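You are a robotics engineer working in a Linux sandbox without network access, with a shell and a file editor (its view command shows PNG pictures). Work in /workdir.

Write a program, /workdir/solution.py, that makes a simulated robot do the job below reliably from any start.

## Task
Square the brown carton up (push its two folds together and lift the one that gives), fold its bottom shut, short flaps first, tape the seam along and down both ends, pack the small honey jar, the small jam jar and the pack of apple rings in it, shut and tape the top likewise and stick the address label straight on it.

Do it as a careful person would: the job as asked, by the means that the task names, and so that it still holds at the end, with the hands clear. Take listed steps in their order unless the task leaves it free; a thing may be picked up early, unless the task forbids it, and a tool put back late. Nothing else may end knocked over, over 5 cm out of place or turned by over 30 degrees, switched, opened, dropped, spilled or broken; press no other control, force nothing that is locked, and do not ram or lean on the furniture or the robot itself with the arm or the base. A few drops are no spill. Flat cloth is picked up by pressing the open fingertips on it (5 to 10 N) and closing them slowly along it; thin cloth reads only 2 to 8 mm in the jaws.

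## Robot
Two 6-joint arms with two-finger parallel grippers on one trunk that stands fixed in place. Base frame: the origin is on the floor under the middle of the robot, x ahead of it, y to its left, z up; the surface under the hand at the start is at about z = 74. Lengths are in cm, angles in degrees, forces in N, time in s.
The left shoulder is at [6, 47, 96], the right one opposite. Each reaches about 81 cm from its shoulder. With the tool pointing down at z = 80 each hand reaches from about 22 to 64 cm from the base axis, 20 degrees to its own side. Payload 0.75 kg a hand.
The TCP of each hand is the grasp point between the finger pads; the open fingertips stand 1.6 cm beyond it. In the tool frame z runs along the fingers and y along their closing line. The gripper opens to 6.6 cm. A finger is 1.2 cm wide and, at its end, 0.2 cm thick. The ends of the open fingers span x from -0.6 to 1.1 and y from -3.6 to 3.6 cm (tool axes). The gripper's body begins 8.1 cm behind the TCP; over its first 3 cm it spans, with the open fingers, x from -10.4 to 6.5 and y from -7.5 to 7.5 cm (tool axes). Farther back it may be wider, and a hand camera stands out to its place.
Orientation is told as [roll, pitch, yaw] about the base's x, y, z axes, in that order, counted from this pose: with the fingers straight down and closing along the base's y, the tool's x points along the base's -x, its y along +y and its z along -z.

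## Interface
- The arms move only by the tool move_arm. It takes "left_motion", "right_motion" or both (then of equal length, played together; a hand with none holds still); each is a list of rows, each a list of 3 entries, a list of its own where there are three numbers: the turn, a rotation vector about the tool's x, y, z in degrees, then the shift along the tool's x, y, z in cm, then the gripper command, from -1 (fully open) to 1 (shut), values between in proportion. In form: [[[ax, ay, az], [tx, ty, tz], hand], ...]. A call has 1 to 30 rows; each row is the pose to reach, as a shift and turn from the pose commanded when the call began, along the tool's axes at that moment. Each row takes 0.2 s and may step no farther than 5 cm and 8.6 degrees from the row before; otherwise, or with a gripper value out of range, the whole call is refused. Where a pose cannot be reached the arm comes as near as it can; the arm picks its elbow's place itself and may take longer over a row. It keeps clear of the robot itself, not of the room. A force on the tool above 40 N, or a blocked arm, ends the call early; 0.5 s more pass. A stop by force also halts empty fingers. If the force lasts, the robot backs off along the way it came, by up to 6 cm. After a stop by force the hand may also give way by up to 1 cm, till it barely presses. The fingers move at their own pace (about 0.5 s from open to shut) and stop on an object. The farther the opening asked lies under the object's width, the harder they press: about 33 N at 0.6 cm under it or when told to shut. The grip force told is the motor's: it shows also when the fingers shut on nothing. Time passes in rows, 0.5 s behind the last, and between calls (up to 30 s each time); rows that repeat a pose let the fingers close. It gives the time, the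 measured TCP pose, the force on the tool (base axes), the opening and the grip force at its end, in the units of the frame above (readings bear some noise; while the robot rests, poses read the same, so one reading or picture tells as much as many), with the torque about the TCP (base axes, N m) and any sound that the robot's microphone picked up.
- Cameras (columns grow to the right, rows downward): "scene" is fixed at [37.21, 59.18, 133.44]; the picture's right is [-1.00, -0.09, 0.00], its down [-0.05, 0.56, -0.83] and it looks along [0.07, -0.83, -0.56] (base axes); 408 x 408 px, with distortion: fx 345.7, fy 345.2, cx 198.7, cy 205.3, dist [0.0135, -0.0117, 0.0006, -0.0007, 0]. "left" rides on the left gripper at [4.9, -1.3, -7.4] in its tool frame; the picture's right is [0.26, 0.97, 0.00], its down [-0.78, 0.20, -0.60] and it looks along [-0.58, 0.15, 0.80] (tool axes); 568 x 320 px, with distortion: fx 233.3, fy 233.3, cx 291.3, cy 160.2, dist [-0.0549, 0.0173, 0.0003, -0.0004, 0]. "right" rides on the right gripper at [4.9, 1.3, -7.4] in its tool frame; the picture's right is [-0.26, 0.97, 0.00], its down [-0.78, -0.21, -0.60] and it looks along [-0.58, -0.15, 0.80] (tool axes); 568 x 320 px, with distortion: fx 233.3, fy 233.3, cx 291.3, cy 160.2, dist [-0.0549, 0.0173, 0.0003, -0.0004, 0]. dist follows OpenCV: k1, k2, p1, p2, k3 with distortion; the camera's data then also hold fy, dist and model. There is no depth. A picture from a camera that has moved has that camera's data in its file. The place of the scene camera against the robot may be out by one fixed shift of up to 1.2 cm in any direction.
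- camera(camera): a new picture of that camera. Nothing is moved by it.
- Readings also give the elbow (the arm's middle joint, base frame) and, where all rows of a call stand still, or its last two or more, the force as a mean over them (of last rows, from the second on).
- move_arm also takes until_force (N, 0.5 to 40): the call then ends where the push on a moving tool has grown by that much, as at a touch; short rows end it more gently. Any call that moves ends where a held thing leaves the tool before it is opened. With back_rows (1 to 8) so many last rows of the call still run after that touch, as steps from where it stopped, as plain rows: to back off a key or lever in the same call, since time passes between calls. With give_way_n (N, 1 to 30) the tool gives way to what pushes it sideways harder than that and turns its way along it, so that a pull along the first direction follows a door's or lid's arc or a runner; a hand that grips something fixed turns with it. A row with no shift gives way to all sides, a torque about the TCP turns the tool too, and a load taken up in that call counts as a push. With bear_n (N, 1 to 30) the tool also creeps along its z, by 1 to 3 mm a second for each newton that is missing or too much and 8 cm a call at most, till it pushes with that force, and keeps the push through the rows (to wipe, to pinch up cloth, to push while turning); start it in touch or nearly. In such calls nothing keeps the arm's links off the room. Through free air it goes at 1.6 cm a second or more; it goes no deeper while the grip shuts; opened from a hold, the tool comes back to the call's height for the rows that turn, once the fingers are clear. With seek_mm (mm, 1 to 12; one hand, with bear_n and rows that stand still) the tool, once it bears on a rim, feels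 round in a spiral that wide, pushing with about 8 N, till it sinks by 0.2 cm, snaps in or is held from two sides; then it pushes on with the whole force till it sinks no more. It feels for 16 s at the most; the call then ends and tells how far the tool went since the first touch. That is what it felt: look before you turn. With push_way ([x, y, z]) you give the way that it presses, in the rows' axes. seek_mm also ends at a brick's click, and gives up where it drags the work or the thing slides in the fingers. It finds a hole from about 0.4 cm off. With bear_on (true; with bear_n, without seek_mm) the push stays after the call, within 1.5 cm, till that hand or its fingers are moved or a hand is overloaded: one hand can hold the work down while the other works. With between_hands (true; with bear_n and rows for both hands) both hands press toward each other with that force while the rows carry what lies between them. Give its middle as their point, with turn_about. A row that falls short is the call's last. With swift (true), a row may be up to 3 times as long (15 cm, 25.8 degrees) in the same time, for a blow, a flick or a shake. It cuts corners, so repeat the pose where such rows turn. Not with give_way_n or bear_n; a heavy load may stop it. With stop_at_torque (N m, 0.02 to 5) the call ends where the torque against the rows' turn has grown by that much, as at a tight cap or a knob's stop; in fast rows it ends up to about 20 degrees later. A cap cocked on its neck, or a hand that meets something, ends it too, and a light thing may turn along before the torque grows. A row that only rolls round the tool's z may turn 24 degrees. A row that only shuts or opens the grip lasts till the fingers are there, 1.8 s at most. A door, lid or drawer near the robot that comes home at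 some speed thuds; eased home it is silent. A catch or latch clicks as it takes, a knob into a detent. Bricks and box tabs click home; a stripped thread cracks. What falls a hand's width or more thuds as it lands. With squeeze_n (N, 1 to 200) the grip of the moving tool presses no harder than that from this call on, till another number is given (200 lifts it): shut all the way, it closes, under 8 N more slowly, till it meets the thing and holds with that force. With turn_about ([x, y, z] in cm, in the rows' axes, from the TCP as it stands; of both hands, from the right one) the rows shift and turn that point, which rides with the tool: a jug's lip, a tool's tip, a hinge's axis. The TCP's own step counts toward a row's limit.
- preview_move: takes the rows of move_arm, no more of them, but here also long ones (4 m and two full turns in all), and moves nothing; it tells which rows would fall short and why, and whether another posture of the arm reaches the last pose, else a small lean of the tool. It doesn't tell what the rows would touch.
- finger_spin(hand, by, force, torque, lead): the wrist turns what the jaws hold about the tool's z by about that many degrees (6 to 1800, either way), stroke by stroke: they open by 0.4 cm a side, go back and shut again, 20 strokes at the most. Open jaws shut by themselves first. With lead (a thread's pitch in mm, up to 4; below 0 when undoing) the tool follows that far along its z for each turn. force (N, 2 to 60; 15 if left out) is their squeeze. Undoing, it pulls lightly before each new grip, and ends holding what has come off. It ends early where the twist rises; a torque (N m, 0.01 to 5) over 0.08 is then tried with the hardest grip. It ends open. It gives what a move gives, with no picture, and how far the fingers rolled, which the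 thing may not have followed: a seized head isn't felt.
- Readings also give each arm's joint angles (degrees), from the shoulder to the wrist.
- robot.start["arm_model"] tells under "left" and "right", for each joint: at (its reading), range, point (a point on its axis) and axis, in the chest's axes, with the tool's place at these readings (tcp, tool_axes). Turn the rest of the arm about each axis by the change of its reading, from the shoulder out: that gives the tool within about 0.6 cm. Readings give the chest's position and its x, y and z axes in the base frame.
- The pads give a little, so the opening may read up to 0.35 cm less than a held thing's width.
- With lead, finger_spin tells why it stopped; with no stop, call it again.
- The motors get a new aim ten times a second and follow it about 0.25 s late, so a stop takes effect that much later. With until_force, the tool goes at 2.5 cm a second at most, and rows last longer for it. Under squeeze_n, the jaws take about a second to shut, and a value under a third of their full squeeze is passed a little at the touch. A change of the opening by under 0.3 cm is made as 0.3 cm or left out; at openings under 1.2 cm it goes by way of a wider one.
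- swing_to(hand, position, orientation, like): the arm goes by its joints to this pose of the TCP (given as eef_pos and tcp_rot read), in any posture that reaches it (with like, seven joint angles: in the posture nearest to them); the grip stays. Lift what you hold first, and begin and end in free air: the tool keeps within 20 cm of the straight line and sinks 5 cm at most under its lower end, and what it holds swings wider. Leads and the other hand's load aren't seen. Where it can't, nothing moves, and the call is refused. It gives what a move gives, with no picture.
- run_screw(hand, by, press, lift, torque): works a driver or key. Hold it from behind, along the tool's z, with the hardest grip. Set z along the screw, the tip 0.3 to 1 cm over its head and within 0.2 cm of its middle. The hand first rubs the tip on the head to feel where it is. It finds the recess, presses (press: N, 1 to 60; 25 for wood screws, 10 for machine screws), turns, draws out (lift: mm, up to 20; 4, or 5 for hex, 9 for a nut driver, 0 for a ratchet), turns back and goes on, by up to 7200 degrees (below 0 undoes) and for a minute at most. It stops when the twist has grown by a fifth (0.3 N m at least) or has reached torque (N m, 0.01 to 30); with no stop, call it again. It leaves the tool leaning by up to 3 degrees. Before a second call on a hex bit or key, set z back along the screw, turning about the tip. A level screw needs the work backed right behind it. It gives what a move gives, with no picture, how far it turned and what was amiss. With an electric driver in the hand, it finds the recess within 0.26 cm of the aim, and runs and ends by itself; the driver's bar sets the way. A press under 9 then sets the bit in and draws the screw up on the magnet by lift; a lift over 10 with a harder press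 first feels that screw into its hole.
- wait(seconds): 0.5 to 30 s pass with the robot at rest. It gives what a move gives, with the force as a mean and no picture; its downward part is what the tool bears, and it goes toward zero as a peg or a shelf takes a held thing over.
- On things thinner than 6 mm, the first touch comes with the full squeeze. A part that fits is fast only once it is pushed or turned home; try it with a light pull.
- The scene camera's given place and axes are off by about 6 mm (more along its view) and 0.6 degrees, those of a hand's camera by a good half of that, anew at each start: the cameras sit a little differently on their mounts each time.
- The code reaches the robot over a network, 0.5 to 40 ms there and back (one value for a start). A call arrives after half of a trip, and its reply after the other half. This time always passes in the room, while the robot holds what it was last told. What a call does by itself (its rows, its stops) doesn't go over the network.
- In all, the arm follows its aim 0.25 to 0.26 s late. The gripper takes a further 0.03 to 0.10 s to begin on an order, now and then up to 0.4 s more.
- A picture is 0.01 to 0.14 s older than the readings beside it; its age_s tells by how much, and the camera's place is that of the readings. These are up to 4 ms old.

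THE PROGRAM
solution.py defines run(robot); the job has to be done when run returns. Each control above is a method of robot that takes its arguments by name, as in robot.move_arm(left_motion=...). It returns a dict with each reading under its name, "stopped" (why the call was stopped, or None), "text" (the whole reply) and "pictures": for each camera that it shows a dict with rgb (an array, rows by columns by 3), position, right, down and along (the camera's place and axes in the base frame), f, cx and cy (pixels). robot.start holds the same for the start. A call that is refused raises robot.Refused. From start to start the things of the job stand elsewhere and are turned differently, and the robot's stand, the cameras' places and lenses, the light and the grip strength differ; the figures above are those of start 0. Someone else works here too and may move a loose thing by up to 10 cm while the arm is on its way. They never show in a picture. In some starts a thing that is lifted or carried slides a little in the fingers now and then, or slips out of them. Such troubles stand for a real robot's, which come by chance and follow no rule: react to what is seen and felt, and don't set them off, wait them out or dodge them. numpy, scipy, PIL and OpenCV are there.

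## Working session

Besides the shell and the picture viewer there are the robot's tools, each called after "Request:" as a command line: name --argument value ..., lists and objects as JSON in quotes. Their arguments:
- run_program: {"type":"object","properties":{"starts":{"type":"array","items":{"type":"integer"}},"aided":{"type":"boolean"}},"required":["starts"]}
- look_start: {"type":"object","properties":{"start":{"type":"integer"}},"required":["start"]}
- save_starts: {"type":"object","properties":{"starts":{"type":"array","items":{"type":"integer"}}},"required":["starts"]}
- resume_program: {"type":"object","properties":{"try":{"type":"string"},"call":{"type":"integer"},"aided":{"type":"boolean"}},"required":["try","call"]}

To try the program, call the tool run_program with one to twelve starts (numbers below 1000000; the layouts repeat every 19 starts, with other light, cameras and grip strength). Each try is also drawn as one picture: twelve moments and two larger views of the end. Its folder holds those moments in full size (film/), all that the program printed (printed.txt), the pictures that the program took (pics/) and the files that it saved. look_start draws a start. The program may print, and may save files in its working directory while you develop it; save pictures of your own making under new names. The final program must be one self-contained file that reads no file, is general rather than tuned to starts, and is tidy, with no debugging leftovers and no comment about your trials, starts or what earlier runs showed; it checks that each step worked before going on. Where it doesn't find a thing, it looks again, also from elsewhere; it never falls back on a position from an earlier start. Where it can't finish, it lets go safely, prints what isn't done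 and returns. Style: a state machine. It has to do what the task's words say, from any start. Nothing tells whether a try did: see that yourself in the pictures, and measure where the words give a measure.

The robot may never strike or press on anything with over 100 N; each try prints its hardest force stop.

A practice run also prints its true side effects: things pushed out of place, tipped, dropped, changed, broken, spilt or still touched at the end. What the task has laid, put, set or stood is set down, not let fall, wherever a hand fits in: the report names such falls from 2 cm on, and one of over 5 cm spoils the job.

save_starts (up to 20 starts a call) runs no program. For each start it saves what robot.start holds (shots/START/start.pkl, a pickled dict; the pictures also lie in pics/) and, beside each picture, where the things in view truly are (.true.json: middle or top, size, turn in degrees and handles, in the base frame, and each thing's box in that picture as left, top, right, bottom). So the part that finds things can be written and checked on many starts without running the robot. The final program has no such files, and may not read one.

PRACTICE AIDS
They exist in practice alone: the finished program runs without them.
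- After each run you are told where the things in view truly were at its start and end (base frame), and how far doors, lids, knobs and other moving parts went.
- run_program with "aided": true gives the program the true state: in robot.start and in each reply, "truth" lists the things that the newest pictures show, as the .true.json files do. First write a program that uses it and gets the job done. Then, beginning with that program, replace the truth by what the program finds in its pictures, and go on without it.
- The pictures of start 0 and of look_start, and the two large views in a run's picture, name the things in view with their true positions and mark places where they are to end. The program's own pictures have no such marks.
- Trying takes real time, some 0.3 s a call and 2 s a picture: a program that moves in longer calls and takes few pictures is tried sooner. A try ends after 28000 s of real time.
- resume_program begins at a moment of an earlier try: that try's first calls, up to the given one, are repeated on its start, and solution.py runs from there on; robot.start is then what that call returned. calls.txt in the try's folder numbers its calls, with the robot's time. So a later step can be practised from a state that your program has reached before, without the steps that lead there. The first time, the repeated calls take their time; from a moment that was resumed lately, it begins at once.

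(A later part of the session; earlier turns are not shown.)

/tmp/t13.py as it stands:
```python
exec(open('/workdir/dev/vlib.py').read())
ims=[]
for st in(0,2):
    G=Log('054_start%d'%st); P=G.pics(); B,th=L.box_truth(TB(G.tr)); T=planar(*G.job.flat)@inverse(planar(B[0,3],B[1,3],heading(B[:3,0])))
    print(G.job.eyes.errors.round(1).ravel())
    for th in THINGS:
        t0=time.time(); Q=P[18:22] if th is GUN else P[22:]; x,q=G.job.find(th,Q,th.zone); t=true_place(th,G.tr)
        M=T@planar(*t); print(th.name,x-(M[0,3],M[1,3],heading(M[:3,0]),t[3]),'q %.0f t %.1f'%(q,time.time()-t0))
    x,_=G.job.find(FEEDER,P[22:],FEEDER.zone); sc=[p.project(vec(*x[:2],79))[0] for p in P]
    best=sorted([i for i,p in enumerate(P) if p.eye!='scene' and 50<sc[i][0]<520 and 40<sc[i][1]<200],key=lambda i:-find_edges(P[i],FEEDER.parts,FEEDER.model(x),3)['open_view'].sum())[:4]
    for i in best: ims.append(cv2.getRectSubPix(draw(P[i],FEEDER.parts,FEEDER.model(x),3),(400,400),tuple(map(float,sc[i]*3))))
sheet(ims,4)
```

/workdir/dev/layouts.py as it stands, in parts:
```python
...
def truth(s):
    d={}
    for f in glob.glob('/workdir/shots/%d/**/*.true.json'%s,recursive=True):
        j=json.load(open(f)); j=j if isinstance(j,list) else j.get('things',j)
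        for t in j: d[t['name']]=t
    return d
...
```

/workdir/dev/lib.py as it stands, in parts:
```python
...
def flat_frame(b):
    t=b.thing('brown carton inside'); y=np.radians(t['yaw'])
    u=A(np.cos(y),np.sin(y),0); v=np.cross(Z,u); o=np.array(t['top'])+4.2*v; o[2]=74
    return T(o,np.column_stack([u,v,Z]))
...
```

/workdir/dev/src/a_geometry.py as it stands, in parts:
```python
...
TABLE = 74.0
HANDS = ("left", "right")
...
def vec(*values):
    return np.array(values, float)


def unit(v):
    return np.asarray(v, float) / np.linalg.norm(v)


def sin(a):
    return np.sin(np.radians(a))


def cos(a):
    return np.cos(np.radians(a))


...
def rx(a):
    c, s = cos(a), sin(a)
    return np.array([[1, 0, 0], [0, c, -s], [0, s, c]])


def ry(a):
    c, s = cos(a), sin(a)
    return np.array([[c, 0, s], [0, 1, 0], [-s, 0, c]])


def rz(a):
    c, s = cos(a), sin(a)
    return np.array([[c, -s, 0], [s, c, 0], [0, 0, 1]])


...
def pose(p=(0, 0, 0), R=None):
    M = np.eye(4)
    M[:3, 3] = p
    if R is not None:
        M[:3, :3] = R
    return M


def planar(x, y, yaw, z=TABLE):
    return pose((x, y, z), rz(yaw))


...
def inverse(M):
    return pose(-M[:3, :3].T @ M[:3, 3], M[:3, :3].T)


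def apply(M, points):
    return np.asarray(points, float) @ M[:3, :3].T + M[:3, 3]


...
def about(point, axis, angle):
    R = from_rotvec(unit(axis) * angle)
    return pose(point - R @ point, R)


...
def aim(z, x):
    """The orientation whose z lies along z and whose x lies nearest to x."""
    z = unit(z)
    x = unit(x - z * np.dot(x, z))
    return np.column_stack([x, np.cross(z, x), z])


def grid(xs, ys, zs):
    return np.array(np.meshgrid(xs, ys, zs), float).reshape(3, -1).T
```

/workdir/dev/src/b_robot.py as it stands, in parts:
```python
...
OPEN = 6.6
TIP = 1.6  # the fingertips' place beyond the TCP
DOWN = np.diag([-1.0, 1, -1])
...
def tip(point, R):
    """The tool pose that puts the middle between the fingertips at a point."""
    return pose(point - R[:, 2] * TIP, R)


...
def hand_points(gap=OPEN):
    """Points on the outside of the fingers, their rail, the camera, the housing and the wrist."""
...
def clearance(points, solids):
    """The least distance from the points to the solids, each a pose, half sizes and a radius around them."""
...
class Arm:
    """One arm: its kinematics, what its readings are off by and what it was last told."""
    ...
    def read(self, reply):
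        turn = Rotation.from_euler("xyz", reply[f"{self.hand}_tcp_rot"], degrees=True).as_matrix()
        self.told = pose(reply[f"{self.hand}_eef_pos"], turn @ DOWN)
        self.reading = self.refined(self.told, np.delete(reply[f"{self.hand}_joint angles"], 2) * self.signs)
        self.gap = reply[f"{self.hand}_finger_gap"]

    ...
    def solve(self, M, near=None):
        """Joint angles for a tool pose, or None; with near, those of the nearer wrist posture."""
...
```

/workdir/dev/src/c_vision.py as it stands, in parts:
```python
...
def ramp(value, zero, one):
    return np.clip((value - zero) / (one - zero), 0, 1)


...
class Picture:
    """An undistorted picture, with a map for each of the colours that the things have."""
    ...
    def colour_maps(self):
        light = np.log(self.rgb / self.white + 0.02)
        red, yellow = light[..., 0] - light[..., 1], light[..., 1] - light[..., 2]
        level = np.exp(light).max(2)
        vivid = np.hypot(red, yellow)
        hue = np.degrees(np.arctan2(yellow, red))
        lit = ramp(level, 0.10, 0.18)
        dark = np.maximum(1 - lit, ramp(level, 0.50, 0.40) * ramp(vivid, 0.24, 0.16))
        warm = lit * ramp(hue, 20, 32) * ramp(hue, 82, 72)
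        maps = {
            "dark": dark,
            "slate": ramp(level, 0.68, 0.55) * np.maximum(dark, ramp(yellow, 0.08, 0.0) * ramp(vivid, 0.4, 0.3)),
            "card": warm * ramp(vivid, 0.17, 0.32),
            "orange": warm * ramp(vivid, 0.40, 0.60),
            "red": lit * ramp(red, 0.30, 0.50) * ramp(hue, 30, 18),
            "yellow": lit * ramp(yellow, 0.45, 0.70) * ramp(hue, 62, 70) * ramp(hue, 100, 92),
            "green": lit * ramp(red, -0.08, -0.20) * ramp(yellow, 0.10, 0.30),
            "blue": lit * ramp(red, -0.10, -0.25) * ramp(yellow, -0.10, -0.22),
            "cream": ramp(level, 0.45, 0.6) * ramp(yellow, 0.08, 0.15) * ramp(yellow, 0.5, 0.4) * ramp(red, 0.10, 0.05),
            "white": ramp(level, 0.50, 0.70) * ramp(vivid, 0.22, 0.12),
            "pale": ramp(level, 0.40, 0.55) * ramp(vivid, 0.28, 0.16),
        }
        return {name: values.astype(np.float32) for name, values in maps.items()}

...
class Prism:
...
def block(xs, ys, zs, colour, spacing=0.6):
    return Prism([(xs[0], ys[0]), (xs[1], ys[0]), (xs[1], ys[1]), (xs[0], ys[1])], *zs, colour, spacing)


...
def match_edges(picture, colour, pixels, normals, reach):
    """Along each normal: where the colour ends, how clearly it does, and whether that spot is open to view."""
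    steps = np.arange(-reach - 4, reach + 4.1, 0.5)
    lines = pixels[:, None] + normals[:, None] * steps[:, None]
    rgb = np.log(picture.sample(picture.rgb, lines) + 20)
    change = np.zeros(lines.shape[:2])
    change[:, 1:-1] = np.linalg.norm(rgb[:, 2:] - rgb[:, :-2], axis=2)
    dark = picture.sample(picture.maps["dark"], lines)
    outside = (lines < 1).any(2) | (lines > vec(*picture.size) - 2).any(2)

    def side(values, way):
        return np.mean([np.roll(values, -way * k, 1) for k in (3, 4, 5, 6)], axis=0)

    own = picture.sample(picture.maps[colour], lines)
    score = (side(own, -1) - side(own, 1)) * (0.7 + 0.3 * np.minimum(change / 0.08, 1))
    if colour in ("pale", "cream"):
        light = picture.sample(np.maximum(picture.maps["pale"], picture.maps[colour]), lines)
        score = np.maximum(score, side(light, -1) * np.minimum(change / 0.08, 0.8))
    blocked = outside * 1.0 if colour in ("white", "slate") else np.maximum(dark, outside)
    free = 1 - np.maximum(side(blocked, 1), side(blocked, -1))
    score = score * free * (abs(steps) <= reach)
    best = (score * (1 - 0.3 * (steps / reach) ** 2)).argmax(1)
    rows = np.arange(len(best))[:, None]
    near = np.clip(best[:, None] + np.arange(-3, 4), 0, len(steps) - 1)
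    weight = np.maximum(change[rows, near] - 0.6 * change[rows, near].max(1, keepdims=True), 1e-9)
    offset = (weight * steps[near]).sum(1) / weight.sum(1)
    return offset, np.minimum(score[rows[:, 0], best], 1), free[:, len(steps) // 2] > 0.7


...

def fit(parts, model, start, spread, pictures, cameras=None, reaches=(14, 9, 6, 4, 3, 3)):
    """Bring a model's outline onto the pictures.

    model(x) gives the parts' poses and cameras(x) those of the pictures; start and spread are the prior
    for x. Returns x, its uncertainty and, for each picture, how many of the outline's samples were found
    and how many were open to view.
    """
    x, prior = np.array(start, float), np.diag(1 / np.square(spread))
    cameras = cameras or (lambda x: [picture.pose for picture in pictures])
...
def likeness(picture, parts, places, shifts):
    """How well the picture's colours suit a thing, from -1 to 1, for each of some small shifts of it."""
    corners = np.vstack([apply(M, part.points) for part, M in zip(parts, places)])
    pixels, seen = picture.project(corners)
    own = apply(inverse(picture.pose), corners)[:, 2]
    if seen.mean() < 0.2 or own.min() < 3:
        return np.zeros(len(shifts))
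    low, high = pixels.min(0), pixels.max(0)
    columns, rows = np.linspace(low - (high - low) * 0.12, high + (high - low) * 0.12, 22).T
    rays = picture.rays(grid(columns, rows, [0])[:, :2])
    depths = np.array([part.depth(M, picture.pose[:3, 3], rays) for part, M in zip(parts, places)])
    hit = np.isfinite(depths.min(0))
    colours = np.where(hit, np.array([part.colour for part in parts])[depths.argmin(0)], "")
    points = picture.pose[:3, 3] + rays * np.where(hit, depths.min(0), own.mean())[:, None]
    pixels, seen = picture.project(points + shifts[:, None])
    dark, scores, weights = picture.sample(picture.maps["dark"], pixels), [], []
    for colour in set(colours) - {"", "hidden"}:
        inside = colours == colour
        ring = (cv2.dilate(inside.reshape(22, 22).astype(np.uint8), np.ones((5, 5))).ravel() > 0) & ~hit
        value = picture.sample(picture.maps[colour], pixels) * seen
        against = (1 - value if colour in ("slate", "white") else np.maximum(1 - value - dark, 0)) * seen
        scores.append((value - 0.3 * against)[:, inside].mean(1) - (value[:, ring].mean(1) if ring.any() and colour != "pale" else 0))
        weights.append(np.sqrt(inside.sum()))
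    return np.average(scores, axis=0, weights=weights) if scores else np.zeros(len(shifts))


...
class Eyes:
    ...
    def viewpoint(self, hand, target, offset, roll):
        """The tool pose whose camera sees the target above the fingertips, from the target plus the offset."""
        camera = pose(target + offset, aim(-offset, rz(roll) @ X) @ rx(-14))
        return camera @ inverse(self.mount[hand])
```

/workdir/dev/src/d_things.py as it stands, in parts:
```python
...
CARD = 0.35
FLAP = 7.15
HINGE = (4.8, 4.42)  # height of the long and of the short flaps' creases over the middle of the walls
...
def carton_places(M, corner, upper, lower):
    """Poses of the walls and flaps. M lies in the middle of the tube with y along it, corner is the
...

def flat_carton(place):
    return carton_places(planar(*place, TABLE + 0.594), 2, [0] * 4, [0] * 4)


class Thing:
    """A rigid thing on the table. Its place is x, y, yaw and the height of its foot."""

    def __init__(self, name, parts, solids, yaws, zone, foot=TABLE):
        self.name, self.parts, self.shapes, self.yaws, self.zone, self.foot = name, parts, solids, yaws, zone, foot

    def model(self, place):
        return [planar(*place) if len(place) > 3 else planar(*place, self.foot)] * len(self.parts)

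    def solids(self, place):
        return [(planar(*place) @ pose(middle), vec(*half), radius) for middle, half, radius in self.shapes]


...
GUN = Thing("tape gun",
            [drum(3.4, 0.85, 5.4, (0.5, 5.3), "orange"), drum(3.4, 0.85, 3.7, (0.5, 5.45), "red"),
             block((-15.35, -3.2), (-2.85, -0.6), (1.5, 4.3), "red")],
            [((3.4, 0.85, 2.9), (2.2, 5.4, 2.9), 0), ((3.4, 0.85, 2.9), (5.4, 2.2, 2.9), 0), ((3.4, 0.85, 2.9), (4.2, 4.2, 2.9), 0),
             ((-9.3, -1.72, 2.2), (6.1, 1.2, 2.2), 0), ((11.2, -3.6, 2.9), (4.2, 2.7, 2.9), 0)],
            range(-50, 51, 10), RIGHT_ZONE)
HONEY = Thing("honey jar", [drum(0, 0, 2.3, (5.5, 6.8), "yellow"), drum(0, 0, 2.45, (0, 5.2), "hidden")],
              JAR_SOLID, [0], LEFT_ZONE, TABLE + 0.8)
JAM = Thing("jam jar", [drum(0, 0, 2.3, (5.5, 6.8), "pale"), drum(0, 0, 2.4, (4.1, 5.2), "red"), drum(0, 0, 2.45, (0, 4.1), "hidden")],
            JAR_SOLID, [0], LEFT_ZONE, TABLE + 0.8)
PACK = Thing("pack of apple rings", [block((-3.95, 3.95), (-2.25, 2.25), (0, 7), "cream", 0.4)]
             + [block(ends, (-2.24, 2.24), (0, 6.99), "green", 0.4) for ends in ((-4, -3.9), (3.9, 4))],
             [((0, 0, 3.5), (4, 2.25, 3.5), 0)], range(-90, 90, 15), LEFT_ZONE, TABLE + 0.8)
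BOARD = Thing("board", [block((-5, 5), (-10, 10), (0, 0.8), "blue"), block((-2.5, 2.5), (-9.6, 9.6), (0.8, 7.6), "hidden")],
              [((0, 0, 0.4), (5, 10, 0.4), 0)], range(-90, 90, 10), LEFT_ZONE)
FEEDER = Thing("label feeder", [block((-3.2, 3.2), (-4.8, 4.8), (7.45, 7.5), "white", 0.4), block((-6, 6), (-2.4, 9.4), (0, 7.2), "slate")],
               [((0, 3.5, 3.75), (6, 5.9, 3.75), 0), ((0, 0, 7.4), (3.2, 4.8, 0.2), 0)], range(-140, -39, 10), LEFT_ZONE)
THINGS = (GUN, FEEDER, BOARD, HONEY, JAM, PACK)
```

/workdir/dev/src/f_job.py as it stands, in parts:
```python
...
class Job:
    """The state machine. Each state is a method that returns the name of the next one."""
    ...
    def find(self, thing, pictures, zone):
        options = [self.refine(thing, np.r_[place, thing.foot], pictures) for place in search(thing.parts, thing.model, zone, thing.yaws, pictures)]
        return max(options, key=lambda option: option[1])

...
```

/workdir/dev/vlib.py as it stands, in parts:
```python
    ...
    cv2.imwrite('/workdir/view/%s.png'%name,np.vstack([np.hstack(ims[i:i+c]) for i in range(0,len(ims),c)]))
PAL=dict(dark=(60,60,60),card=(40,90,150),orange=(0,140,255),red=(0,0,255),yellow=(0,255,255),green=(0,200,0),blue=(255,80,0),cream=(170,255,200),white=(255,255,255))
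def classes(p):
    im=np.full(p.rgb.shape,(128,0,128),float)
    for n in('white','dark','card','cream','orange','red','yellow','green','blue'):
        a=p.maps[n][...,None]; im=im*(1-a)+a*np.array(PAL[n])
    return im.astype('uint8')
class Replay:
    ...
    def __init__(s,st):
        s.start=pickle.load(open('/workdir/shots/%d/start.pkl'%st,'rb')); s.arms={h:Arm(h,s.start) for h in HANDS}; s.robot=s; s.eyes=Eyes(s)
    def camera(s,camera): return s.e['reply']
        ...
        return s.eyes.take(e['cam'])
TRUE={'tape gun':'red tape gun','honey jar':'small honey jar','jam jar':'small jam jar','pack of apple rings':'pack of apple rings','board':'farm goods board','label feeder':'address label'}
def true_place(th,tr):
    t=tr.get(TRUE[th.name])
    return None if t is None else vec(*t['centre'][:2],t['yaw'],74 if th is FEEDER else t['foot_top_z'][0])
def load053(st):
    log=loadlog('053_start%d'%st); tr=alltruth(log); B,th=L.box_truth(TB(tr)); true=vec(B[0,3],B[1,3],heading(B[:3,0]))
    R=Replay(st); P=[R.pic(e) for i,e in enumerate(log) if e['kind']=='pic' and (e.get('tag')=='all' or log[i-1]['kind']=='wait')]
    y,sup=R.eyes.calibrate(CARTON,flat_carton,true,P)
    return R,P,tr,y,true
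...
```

View /workdir/view/a.png

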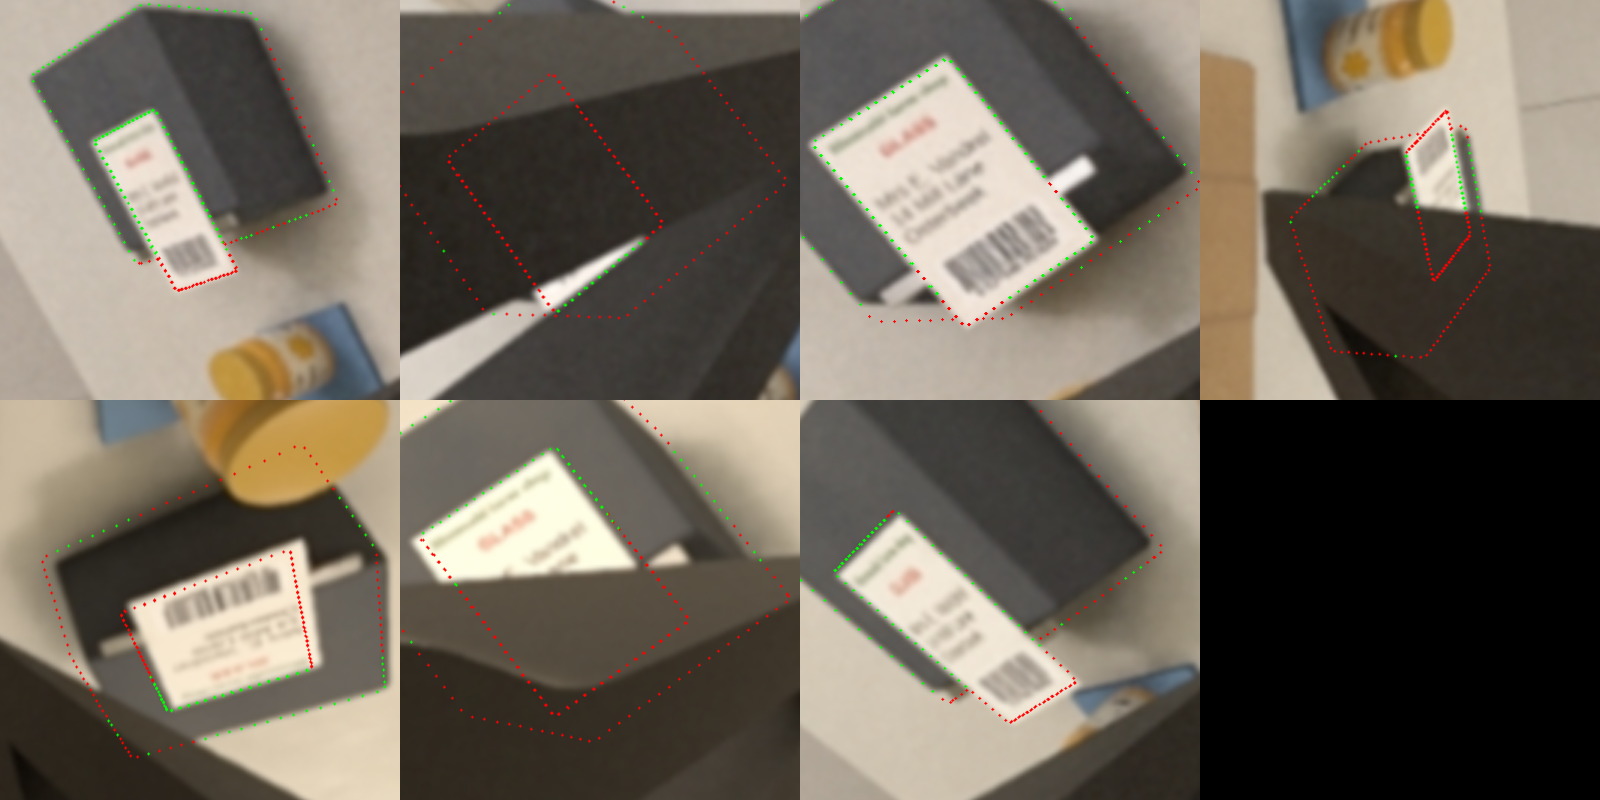

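```bash
cd /workdir/dev; python3 - <<'E'
p='/workdir/dev/src/c_vision.py'; s=open(p).read()
s=s.replace('if ring.any() and colour != "pale" else 0','if ring.any() else 0').replace('@ rx(-14))','@ rx(-18))')
s=s.replace('''            "white": ramp(level, 0.50, 0.70) * ramp(vivid, 0.22, 0.12),
''','').replace('against = (1 - value if colour in ("slate", "white") else np.maximum(1 - value - dark, 0)) * seen','against = np.maximum(1 - value - dark, 0) * seen')
s=s.replace('''if colour in ("white", "slate") else np.maximum(dark, outside)''','''if colour in ("paper", "slate") else np.maximum(dark, outside)''')
s=s.replace('''        return {name: values.astype''','''        maps["paper"] = maps["pale"]
        return {name: values.astype''').replace('if colour in ("pale", "cream"):','if colour in ("pale", "paper", "cream"):')
open(p,'w').write(s)
p='/workdir/dev/src/d_things.py'; s=open(p).read()
s=s.replace('"white", 0.4), block((-6, 6), (-2.4, 9.4)','"paper", 0.4), block((-6, 6), (-1.6, 9.4)')
open(p,'w').write(s)
p='/workdir/dev/vlib.py'; s=open(p).read()
s=s.replace("white=(255,255,255))","pale=(255,255,255),slate=(110,110,110))").replace("('white','dark',","('pale','slate','dark',")
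open(p,'w').write(s)
E
sed -i 's/^    x,_=G.job.find(FEEDER.*$/    continue/; s/^sheet.*//' /tmp/t13.py; python3 /tmp/t13.py | grep -v '^[ \[]'
cat > /tmp/t14.py <<'E'
exec(open('/workdir/dev/vlib.py').read())
from layouts import truth
class Fk:
    Refused=KeyError
    def __init__(s,st): s.start=pickle.load(open('/workdir/shots/%d/start.pkl'%st,'rb'))
out={}
for st in range(19):
    tr=truth(st); j=Job(Fk(st)); P=[Picture(e,j.rig.robot.start['pictures'][e]) for e in('scene','right')]
    t=tr['brown carton inside']; R=rz(t['yaw']); flat=np.r_[(np.array(t['top'])+R@vec(7,4.2,0))[:2],t['yaw']]
    pl={th.name:true_place(th,tr) for th in THINGS}
    if pl['board'] is None: pl['board']=pl['jam jar']-(0,0,0,.8)
    g,q=j.find(GUN,P[:1],GUN.zone); print(st,flat.round(),'gun',g[:3].round(1),int(q),pl['tape gun'],[n for n in pl if pl[n] is None and n!='tape gun'])
    if pl['tape gun'] is None: pl['tape gun']=np.r_[g[:3],74]
    out[st]=dict(flat=flat,places=pl)
pickle.dump(out,open('/workdir/dev/layouts.pkl','wb'))
E
python3 /tmp/t14.py
```

```text
tape gun [ 0.4  -0.06 -0.16  0.15] q 326 t 1.2
label feeder [ 0.12 -0.1   0.55 -0.11] q 50 t 1.8
board [ 0.11  0.01 -0.17 -0.29] q 140 t 2.8
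honey jar [ 0.05 -0.04 83.05 -0.02] q 27 t 0.2
jam jar [ 0.06 -0.   83.43 -0.14] q 65 t 0.4
pack of apple rings [ -0.17  -0.09 179.45  -0.45] q 176 t 2.5
tape gun [ 0.16 -0.09  0.59  0.1 ] q 259 t 1.5
label feeder [ 0.15 -0.19  0.43  0.19] q 78 t 2.2
board [  0.28  -0.14 179.83  -0.  ] q 112 t 3.4
honey jar [ 0.33 -0.21 99.04 -0.09] q 48 t 0.2
jam jar [ 0.27 -0.13 97.45  0.12] q 57 t 0.4
pack of apple rings [  0.08  -0.09 180.37   0.07] q 81 t 2.7
0 [  46.  -18. -120.] gun [ 44.3 -49.5   6.4] 113 None []
1 [  47.  -20. -112.] gun [ 44.  -46.2   3. ] 99 None []
2 [  47.  -27. -117.] gun [ 45.6 -57.1  24.8] 13 None []
3 [ 50. -15. -93.] gun [ 44.5 -44.2  17.4] 68 None []
4 [ 47. -13. -80.] gun [ 44.1 -36.1  18.9] 63 [ 42.4 -37.7  19.   74. ] []
5 [ 54. -27. -92.] gun [ 50.9 -57.3   2.3] 97 [ 50.6 -53.7   2.   74. ] []
6 [ 44. -16. -98.] gun [ 43.5 -44.2   6.7] 50 [ 43.6 -43.8   6.   74. ] []
7 [ 53. -22. -70.] gun [ 43.2 -53.9  11. ] 7 None []
8 [ 50. -17. -86.] gun [ 53.5 -48.7   0. ] 51 [ 51.8 -45.4   0.   74. ] []
9 [  43.  -28. -103.] gun [ 45.7 -54.4  -4.4] 6 [ 45.7 -53.5  -5.   74. ] []
10 [ 51. -11. -94.] gun [ 43.6 -36.7   9.7] 120 [ 43.1 -37.4  10.   74. ] []
11 [ 49.  -8. -99.] gun [ 48.2 -35.5  16.7] 77 None []
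12 [  42.  -22. -116.] gun [ 45.8 -49.6   0.7] 96 None []
13 [  43.  -15. -107.] gun [ 44.8 -39.3  17.1] 82 None []
14 [  48.  -17. -116.] gun [ 45.5 -46.7  51.9] 57 None []
15 [ 42. -15. -78.] gun [ 40.9 -43.1 -50.3] 6 None []
16 [ 45. -24. -91.] gun [ 43.8 -53.7  40.2] 16 None []
17 [ 50. -28. -85.] gun [ 48.7 -52.6   7.6] 59 None []
18 [ 46. -15. -89.] gun [ 45.1 -41.   -9.4] 56 None []
```

```bash
cd /workdir/dev; python3 - <<'E'
p='/workdir/dev/src/d_things.py'; s=open(p).read()
a=s.index('def flat_carton'); b=s.index('class Thing')
s=s[:a]+'''def lying_carton(place):
    """The carton on its front wall, from x, y and yaw of its middle when flat, and the angle of its corners."""
    corner = place[3] if len(place) > 3 else 2
    M = planar(*place[:3]) @ pose((7 * cos(corner) - 7, 0, CARD + 7 * sin(corner)))
    return carton_places(M, corner, [0] * 4, [0] * 4)


def standing_carton(place, shut_below):
    """The upright carton, from x, y, yaw and height of its rim, its corners' angle and its upper flaps' angles.

    These flaps come in the order +w, +u, -w, -u.
    """
    M = planar(*place[:4]) @ pose((0, 0, -HINGE[0]), rx(90))
    return carton_places(M, place[4], place[5:9], [90 * shut_below] * 4)


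def carton_solid(F, above=0.0):
    """The upright carton with the rim F as a solid, with some room above it for its flaps."""
    half = (F[2, 3] + above - TABLE) / 2
    return F @ pose((0, 0, above - half)), vec(10.35, 7.35, half), 0


RIM_ON_FLAPS, RIM_ON_BOTTOM = TABLE + 16.75, TABLE + 9.9


'''+s[b:]
s=s.replace("THINGS = (GUN, FEEDER, BOARD, HONEY, JAM, PACK)","GOODS = (HONEY, JAM, PACK)\nTHINGS = (GUN, FEEDER, BOARD) + GOODS")
open(p,'w').write(s)
E
sed -i 's/flat_carton/lying_carton/g' src/f_job.py vlib.py
cat > src/e_poses.py <<'E'
# ---------------------------------------------------------------- hand poses, in the carton's frame

HALF_OPEN = 4.0


def leaning(lean, toward, camera):
    """Fingers down, then leaned to point toward a direction, with the hand's camera on a given side."""
    return aim(-Z * cos(lean) + toward * sin(lean), camera)


def flank(point, R, back, side=1):
    """The tool pose in which the fingers' narrow edge touches a point some way back from their tips."""
    return pose(point - R @ vec(side * (0.6 + 0.34 * back), 0, TIP - back), R)


def fold_stop(corner, lean, slide):
    """The left hand as a stop for the fold that stays on the table, while the carton opens and slides aside."""
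    lean = np.interp(corner, [20, 90], [lean, 48])
    return tip(vec(slide * min(corner / 90, 1) - 17.6, 0, 0.1 + 0.6 * sin(lean)), leaning(lean, X, -X))


def fold_lift(corner, lean, slide):
    """The right hand on the fold that rises."""
    fold = vec(slide * min(corner / 90, 1) + 3 + 14 * cos(corner) + CARD * sin(corner), 0, CARD + 14.3 * sin(corner))
    R = leaning(np.interp(corner, [0, 30, 85], [lean, 20, -25]), -X, X)
    return flank(fold, R, np.interp(corner, [0, 30], [0.7, 1.6]), -1)


def flap_edge(hinge, out, angle):
    """The outer corner of a flap's free edge; out is the direction in which its wall faces."""
    return hinge + FLAP * (Z * cos(angle) - out * sin(angle)) + CARD * (out * cos(angle) + Z * sin(angle))


def short_hook(end, angle):
    """The shut right hand hooked over the short flap at an end (1 or -1)."""
    out, lean = X * end, np.interp(angle, [30, 100], [50, 0])
    slope = max(lean + 17, angle)
    point = flap_edge(out * 10 - Z * 0.38, out, angle) + 2.2 * (out * sin(slope) - Z * cos(slope)) + 0.2 * (out * cos(angle) + Z * sin(angle))
    return tip(point, leaning(lean, out, -Y))


def shorts_hold(height, u=-5.0):
    """The open right hand with a fingertip on each short flap."""
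    R = leaning(18, -X, -Y)
    return tip(vec(u, -2.5, height) - 3.4 * R[:, 1] * np.sign(R[2, 1]), R)


def long_ramp(side, angle):
    """A shut hand lying across the long flap of a side (1 or -1) like a ramp that wedges it inward."""
    ahead = unit(vec(side, -side, 0))
    R = leaning(90 - np.interp(angle, [42, 58, 80], [0, 16, 32]), ahead, -Z - ahead)
    return flank(flap_edge(vec(-3.5, 7, 0) * side, Y * side, angle), R, 2.2)


def longs_hold(angle):
    """The left hand with a fingertip on each long flap, and its opening."""
    M = tip(vec(-6, 0, 5.1 * cos(angle) + CARD * sin(angle)), aim(X - 1.3 * Z, -Z))
    return M, min(2 * (7 - 5.1 * sin(angle) + CARD * cos(angle)) - 0.4, OPEN)


def side_hold(height, w=5.5):
    """The shut left hand on the top, beside the tape gun's track."""
    return tip(vec(-2, w, height), aim(unit(X - Y) - Z, -Z))


def corner_grip(end, pitch, away=0.0):
    """A half open hand astride an upright edge, in the frame of the point that the carton is turned about."""
    inward = end * unit(Y - X)
    return tip(end * vec(8.58, -5.58, 0) - inward * away, aim(inward * cos(pitch) - Z * sin(pitch), Z))


NOSE = vec(14.2, -5.1, 0)  # the gun's roller, in the frame of the gun's middle
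GUN_GRIP = tip(vec(-4.4, -1.72, -0.9), aim(-Z, X))
GUN_POINTS = np.vstack([apply(pose((0, 0, -2.9)), part.points[::3]) for part in GUN.parts])


def gun_in_hand(hang):
    """The gun's pose in the tool frame, once it has swung down between the fingertips by an angle."""
    return about(vec(0, 0, 1.2), -Y, hang) @ inverse(GUN_GRIP)


def gun_at(u, z, tilt):
    """The gun with its roller over the seam; with no tilt it hangs straight down."""
    R = np.column_stack([-Z, X, -Y]) @ rz(tilt)
    return pose(vec(u, 0, z) - R @ NOSE, R)


def grasp(top, yaw, lean, depth):
    """A hand that takes a thing from above, with its fingertips some way below the thing's top."""
    return pose(top, rz(yaw)) @ tip(-depth * Z, ry(lean) @ DOWN)
E
cat > /tmp/t15.py <<'E'
exec(open('/workdir/dev/vlib.py').read())
LAY=pickle.load(open('/workdir/dev/layouts.pkl','rb'))
for st,v in {0:(43.8,-48,5),2:(45,-56,10),7:(45,-50,15),14:(45,-46,5),15:(43,-42,10),16:(45,-52,5),18:(46.2,-42.2,-10),13:(45,-41,17)}.items(): LAY[st]['places']['tape gun']=vec(*v,74)
pickle.dump(LAY,open('/workdir/dev/layouts.pkl','wb'))
st0=pickle.load(open('/workdir/shots/0/start.pkl','rb')); arms={h:Arm(h,st0) for h in HANDS}
def ease(h,M,solids,gap):
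    q=arms[h].solve(M)
    if q is None: return -9,-9
    return clearance(apply(M,hand_points(gap)),solids),min((q-Arm.LOW)[[1,4]].min(),(Arm.HIGH-q)[[1,4]].min(),q[2]-22)/6
for st in range(19):
    pl=LAY[st]['places']; S=[s for th in THINGS for s in th.solids(pl[th.name])]; f=LAY[st]['flat']; t0=time.time()
    edge=np.vstack([grid(np.linspace(-17,17,18),[-12,12],[.5]),grid([-17,17],np.linspace(-12,12,13),[.5])])
    res=[]
    for c in [f]+list(grid(np.arange(36,53,2),np.arange(-32,-7,1.5),range(-120,-59,10))):
        C=planar(*c); room=clearance(apply(C,edge),S)
        if room<.7 and c is not f: continue
        R=max((min(ease('right',C@fold_lift(0,l,0),S,4)),l) for l in(20,25))
        Lf=max((min(ease('left',C@fold_stop(0,l,0),S,4)),l) for l in(20,26,32))
        if min(R[0],Lf[0])<0 and c is not f: continue
        sl=max((min(min(min(ease('left',C@fold_stop(a,Lf[1],s),S,4)) for a in(45,65,85)),min(min(ease('right',C@fold_lift(a,R[1],s),S,4)) for a in(12,30))),s) for s in(4,8,12))
        res.append((min(R[0],Lf[0],sl[0]),c,R,Lf,sl))
    sc=lambda r:min(r[0],2)-.03*np.linalg.norm((r[1]-f)*(1,1,.3))
    b=max(res,key=sc); fm=lambda r:'%.1f %s R%.1f/%d L%.1f/%d s%.1f/%d'%(r[0],r[1].round(),*r[2],*r[3],*r[4])
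    print(st,fm(res[0]),'->',fm(b),'%.0fs'%(time.time()-t0))
E
python3 /tmp/t15.py
```

```text
0 -9.0 [  46.  -18. -120.] R2.5/20 L-9.0/32 s-9.0/12 -> 2.0 [  38.  -20. -100.] R2.3/20 L2.1/20 s2.0/4 2s
1 -9.0 [  47.  -20. -112.] R-0.1/20 L-9.0/32 s-9.0/12 -> 1.2 [ 50. -18. -70.] R1.5/20 L1.4/20 s1.2/8 1s
2 -9.0 [  47.  -27. -117.] R2.0/20 L-9.0/32 s-9.0/12 -> 1.4 [ 44. -26. -60.] R1.6/20 L1.4/20 s1.7/4 1s
3 0.1 [ 50. -15. -93.] R0.1/20 L0.4/26 s0.1/8 -> 2.1 [  38.  -16. -100.] R2.1/20 L2.3/20 s2.3/8 1s
4 -1.8 [ 47. -13. -80.] R-1.7/20 L-1.8/26 s-1.8/4 -> -1.8 [ 47. -13. -80.] R-1.7/20 L-1.8/26 s-1.8/4 0s
5 -9.0 [ 54. -27. -92.] R-0.5/20 L-9.0/32 s-9.0/12 -> 2.3 [ 48. -22. -60.] R2.3/20 L3.2/32 s2.6/4 2s
6 -1.0 [ 44. -16. -98.] R-1.0/20 L2.1/32 s-0.2/4 -> 2.1 [ 52. -14. -70.] R2.1/20 L2.7/20 s2.2/8 1s
7 0.1 [ 53. -22. -70.] R0.1/20 L1.0/26 s1.0/4 -> 2.0 [ 48. -20. -60.] R2.2/20 L2.1/20 s2.0/4 1s
8 -0.5 [ 50. -17. -86.] R-0.5/20 L0.0/20 s0.4/8 -> 1.5 [ 36. -22. -70.] R1.5/20 L2.8/20 s2.5/8 1s
9 -9.0 [  43.  -28. -103.] R1.5/20 L-9.0/32 s-9.0/12 -> 1.0 [ 38. -28. -90.] R1.5/20 L1.0/26 s1.0/4 1s
10 -1.6 [ 51. -11. -94.] R-1.6/20 L-1.1/20 s-1.5/12 -> -1.6 [ 51. -11. -94.] R-1.6/20 L-1.1/20 s-1.5/12 0s
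11 -1.3 [ 49.  -8. -99.] R-1.3/20 L-0.7/20 s-0.3/8 -> 2.3 [  38.  -10. -100.] R3.5/20 L2.3/20 s3.3/8 1s
12 -9.0 [  42.  -22. -116.] R3.3/20 L-9.0/32 s-9.0/12 -> 2.3 [ 36. -22. -90.] R2.3/20 L3.1/20 s3.0/4 2s
13 0.8 [  43.  -15. -107.] R1.9/20 L1.3/26 s0.8/4 -> 1.7 [  36.  -17. -110.] R3.4/20 L2.0/20 s1.7/4 1s
14 -9.0 [  48.  -17. -116.] R1.9/20 L-9.0/32 s-9.0/12 -> 1.5 [ 36. -20. -90.] R1.5/20 L2.0/20 s2.6/8 1s
15 -0.5 [ 42. -15. -78.] R-0.5/20 L-0.2/20 s-0.5/12 -> 0.8 [ 44. -14. -60.] R1.5/20 L0.8/20 s1.9/12 1s
16 -0.9 [ 45. -24. -91.] R-0.9/20 L-0.6/26 s-0.6/4 -> 0.5 [ 50. -22. -70.] R2.1/20 L0.5/20 s0.5/8 1s
17 -9.0 [ 50. -28. -85.] R-1.3/25 L-9.0/32 s-9.0/12 -> 2.6 [ 36. -24. -80.] R2.6/20 L3.4/32 s3.0/4 1s
18 -0.5 [ 46. -15. -89.] R-0.5/20 L3.1/26 s0.1/4 -> 2.0 [  42.  -12. -100.] R2.2/20 L2.8/20 s2.0/8 2s
```

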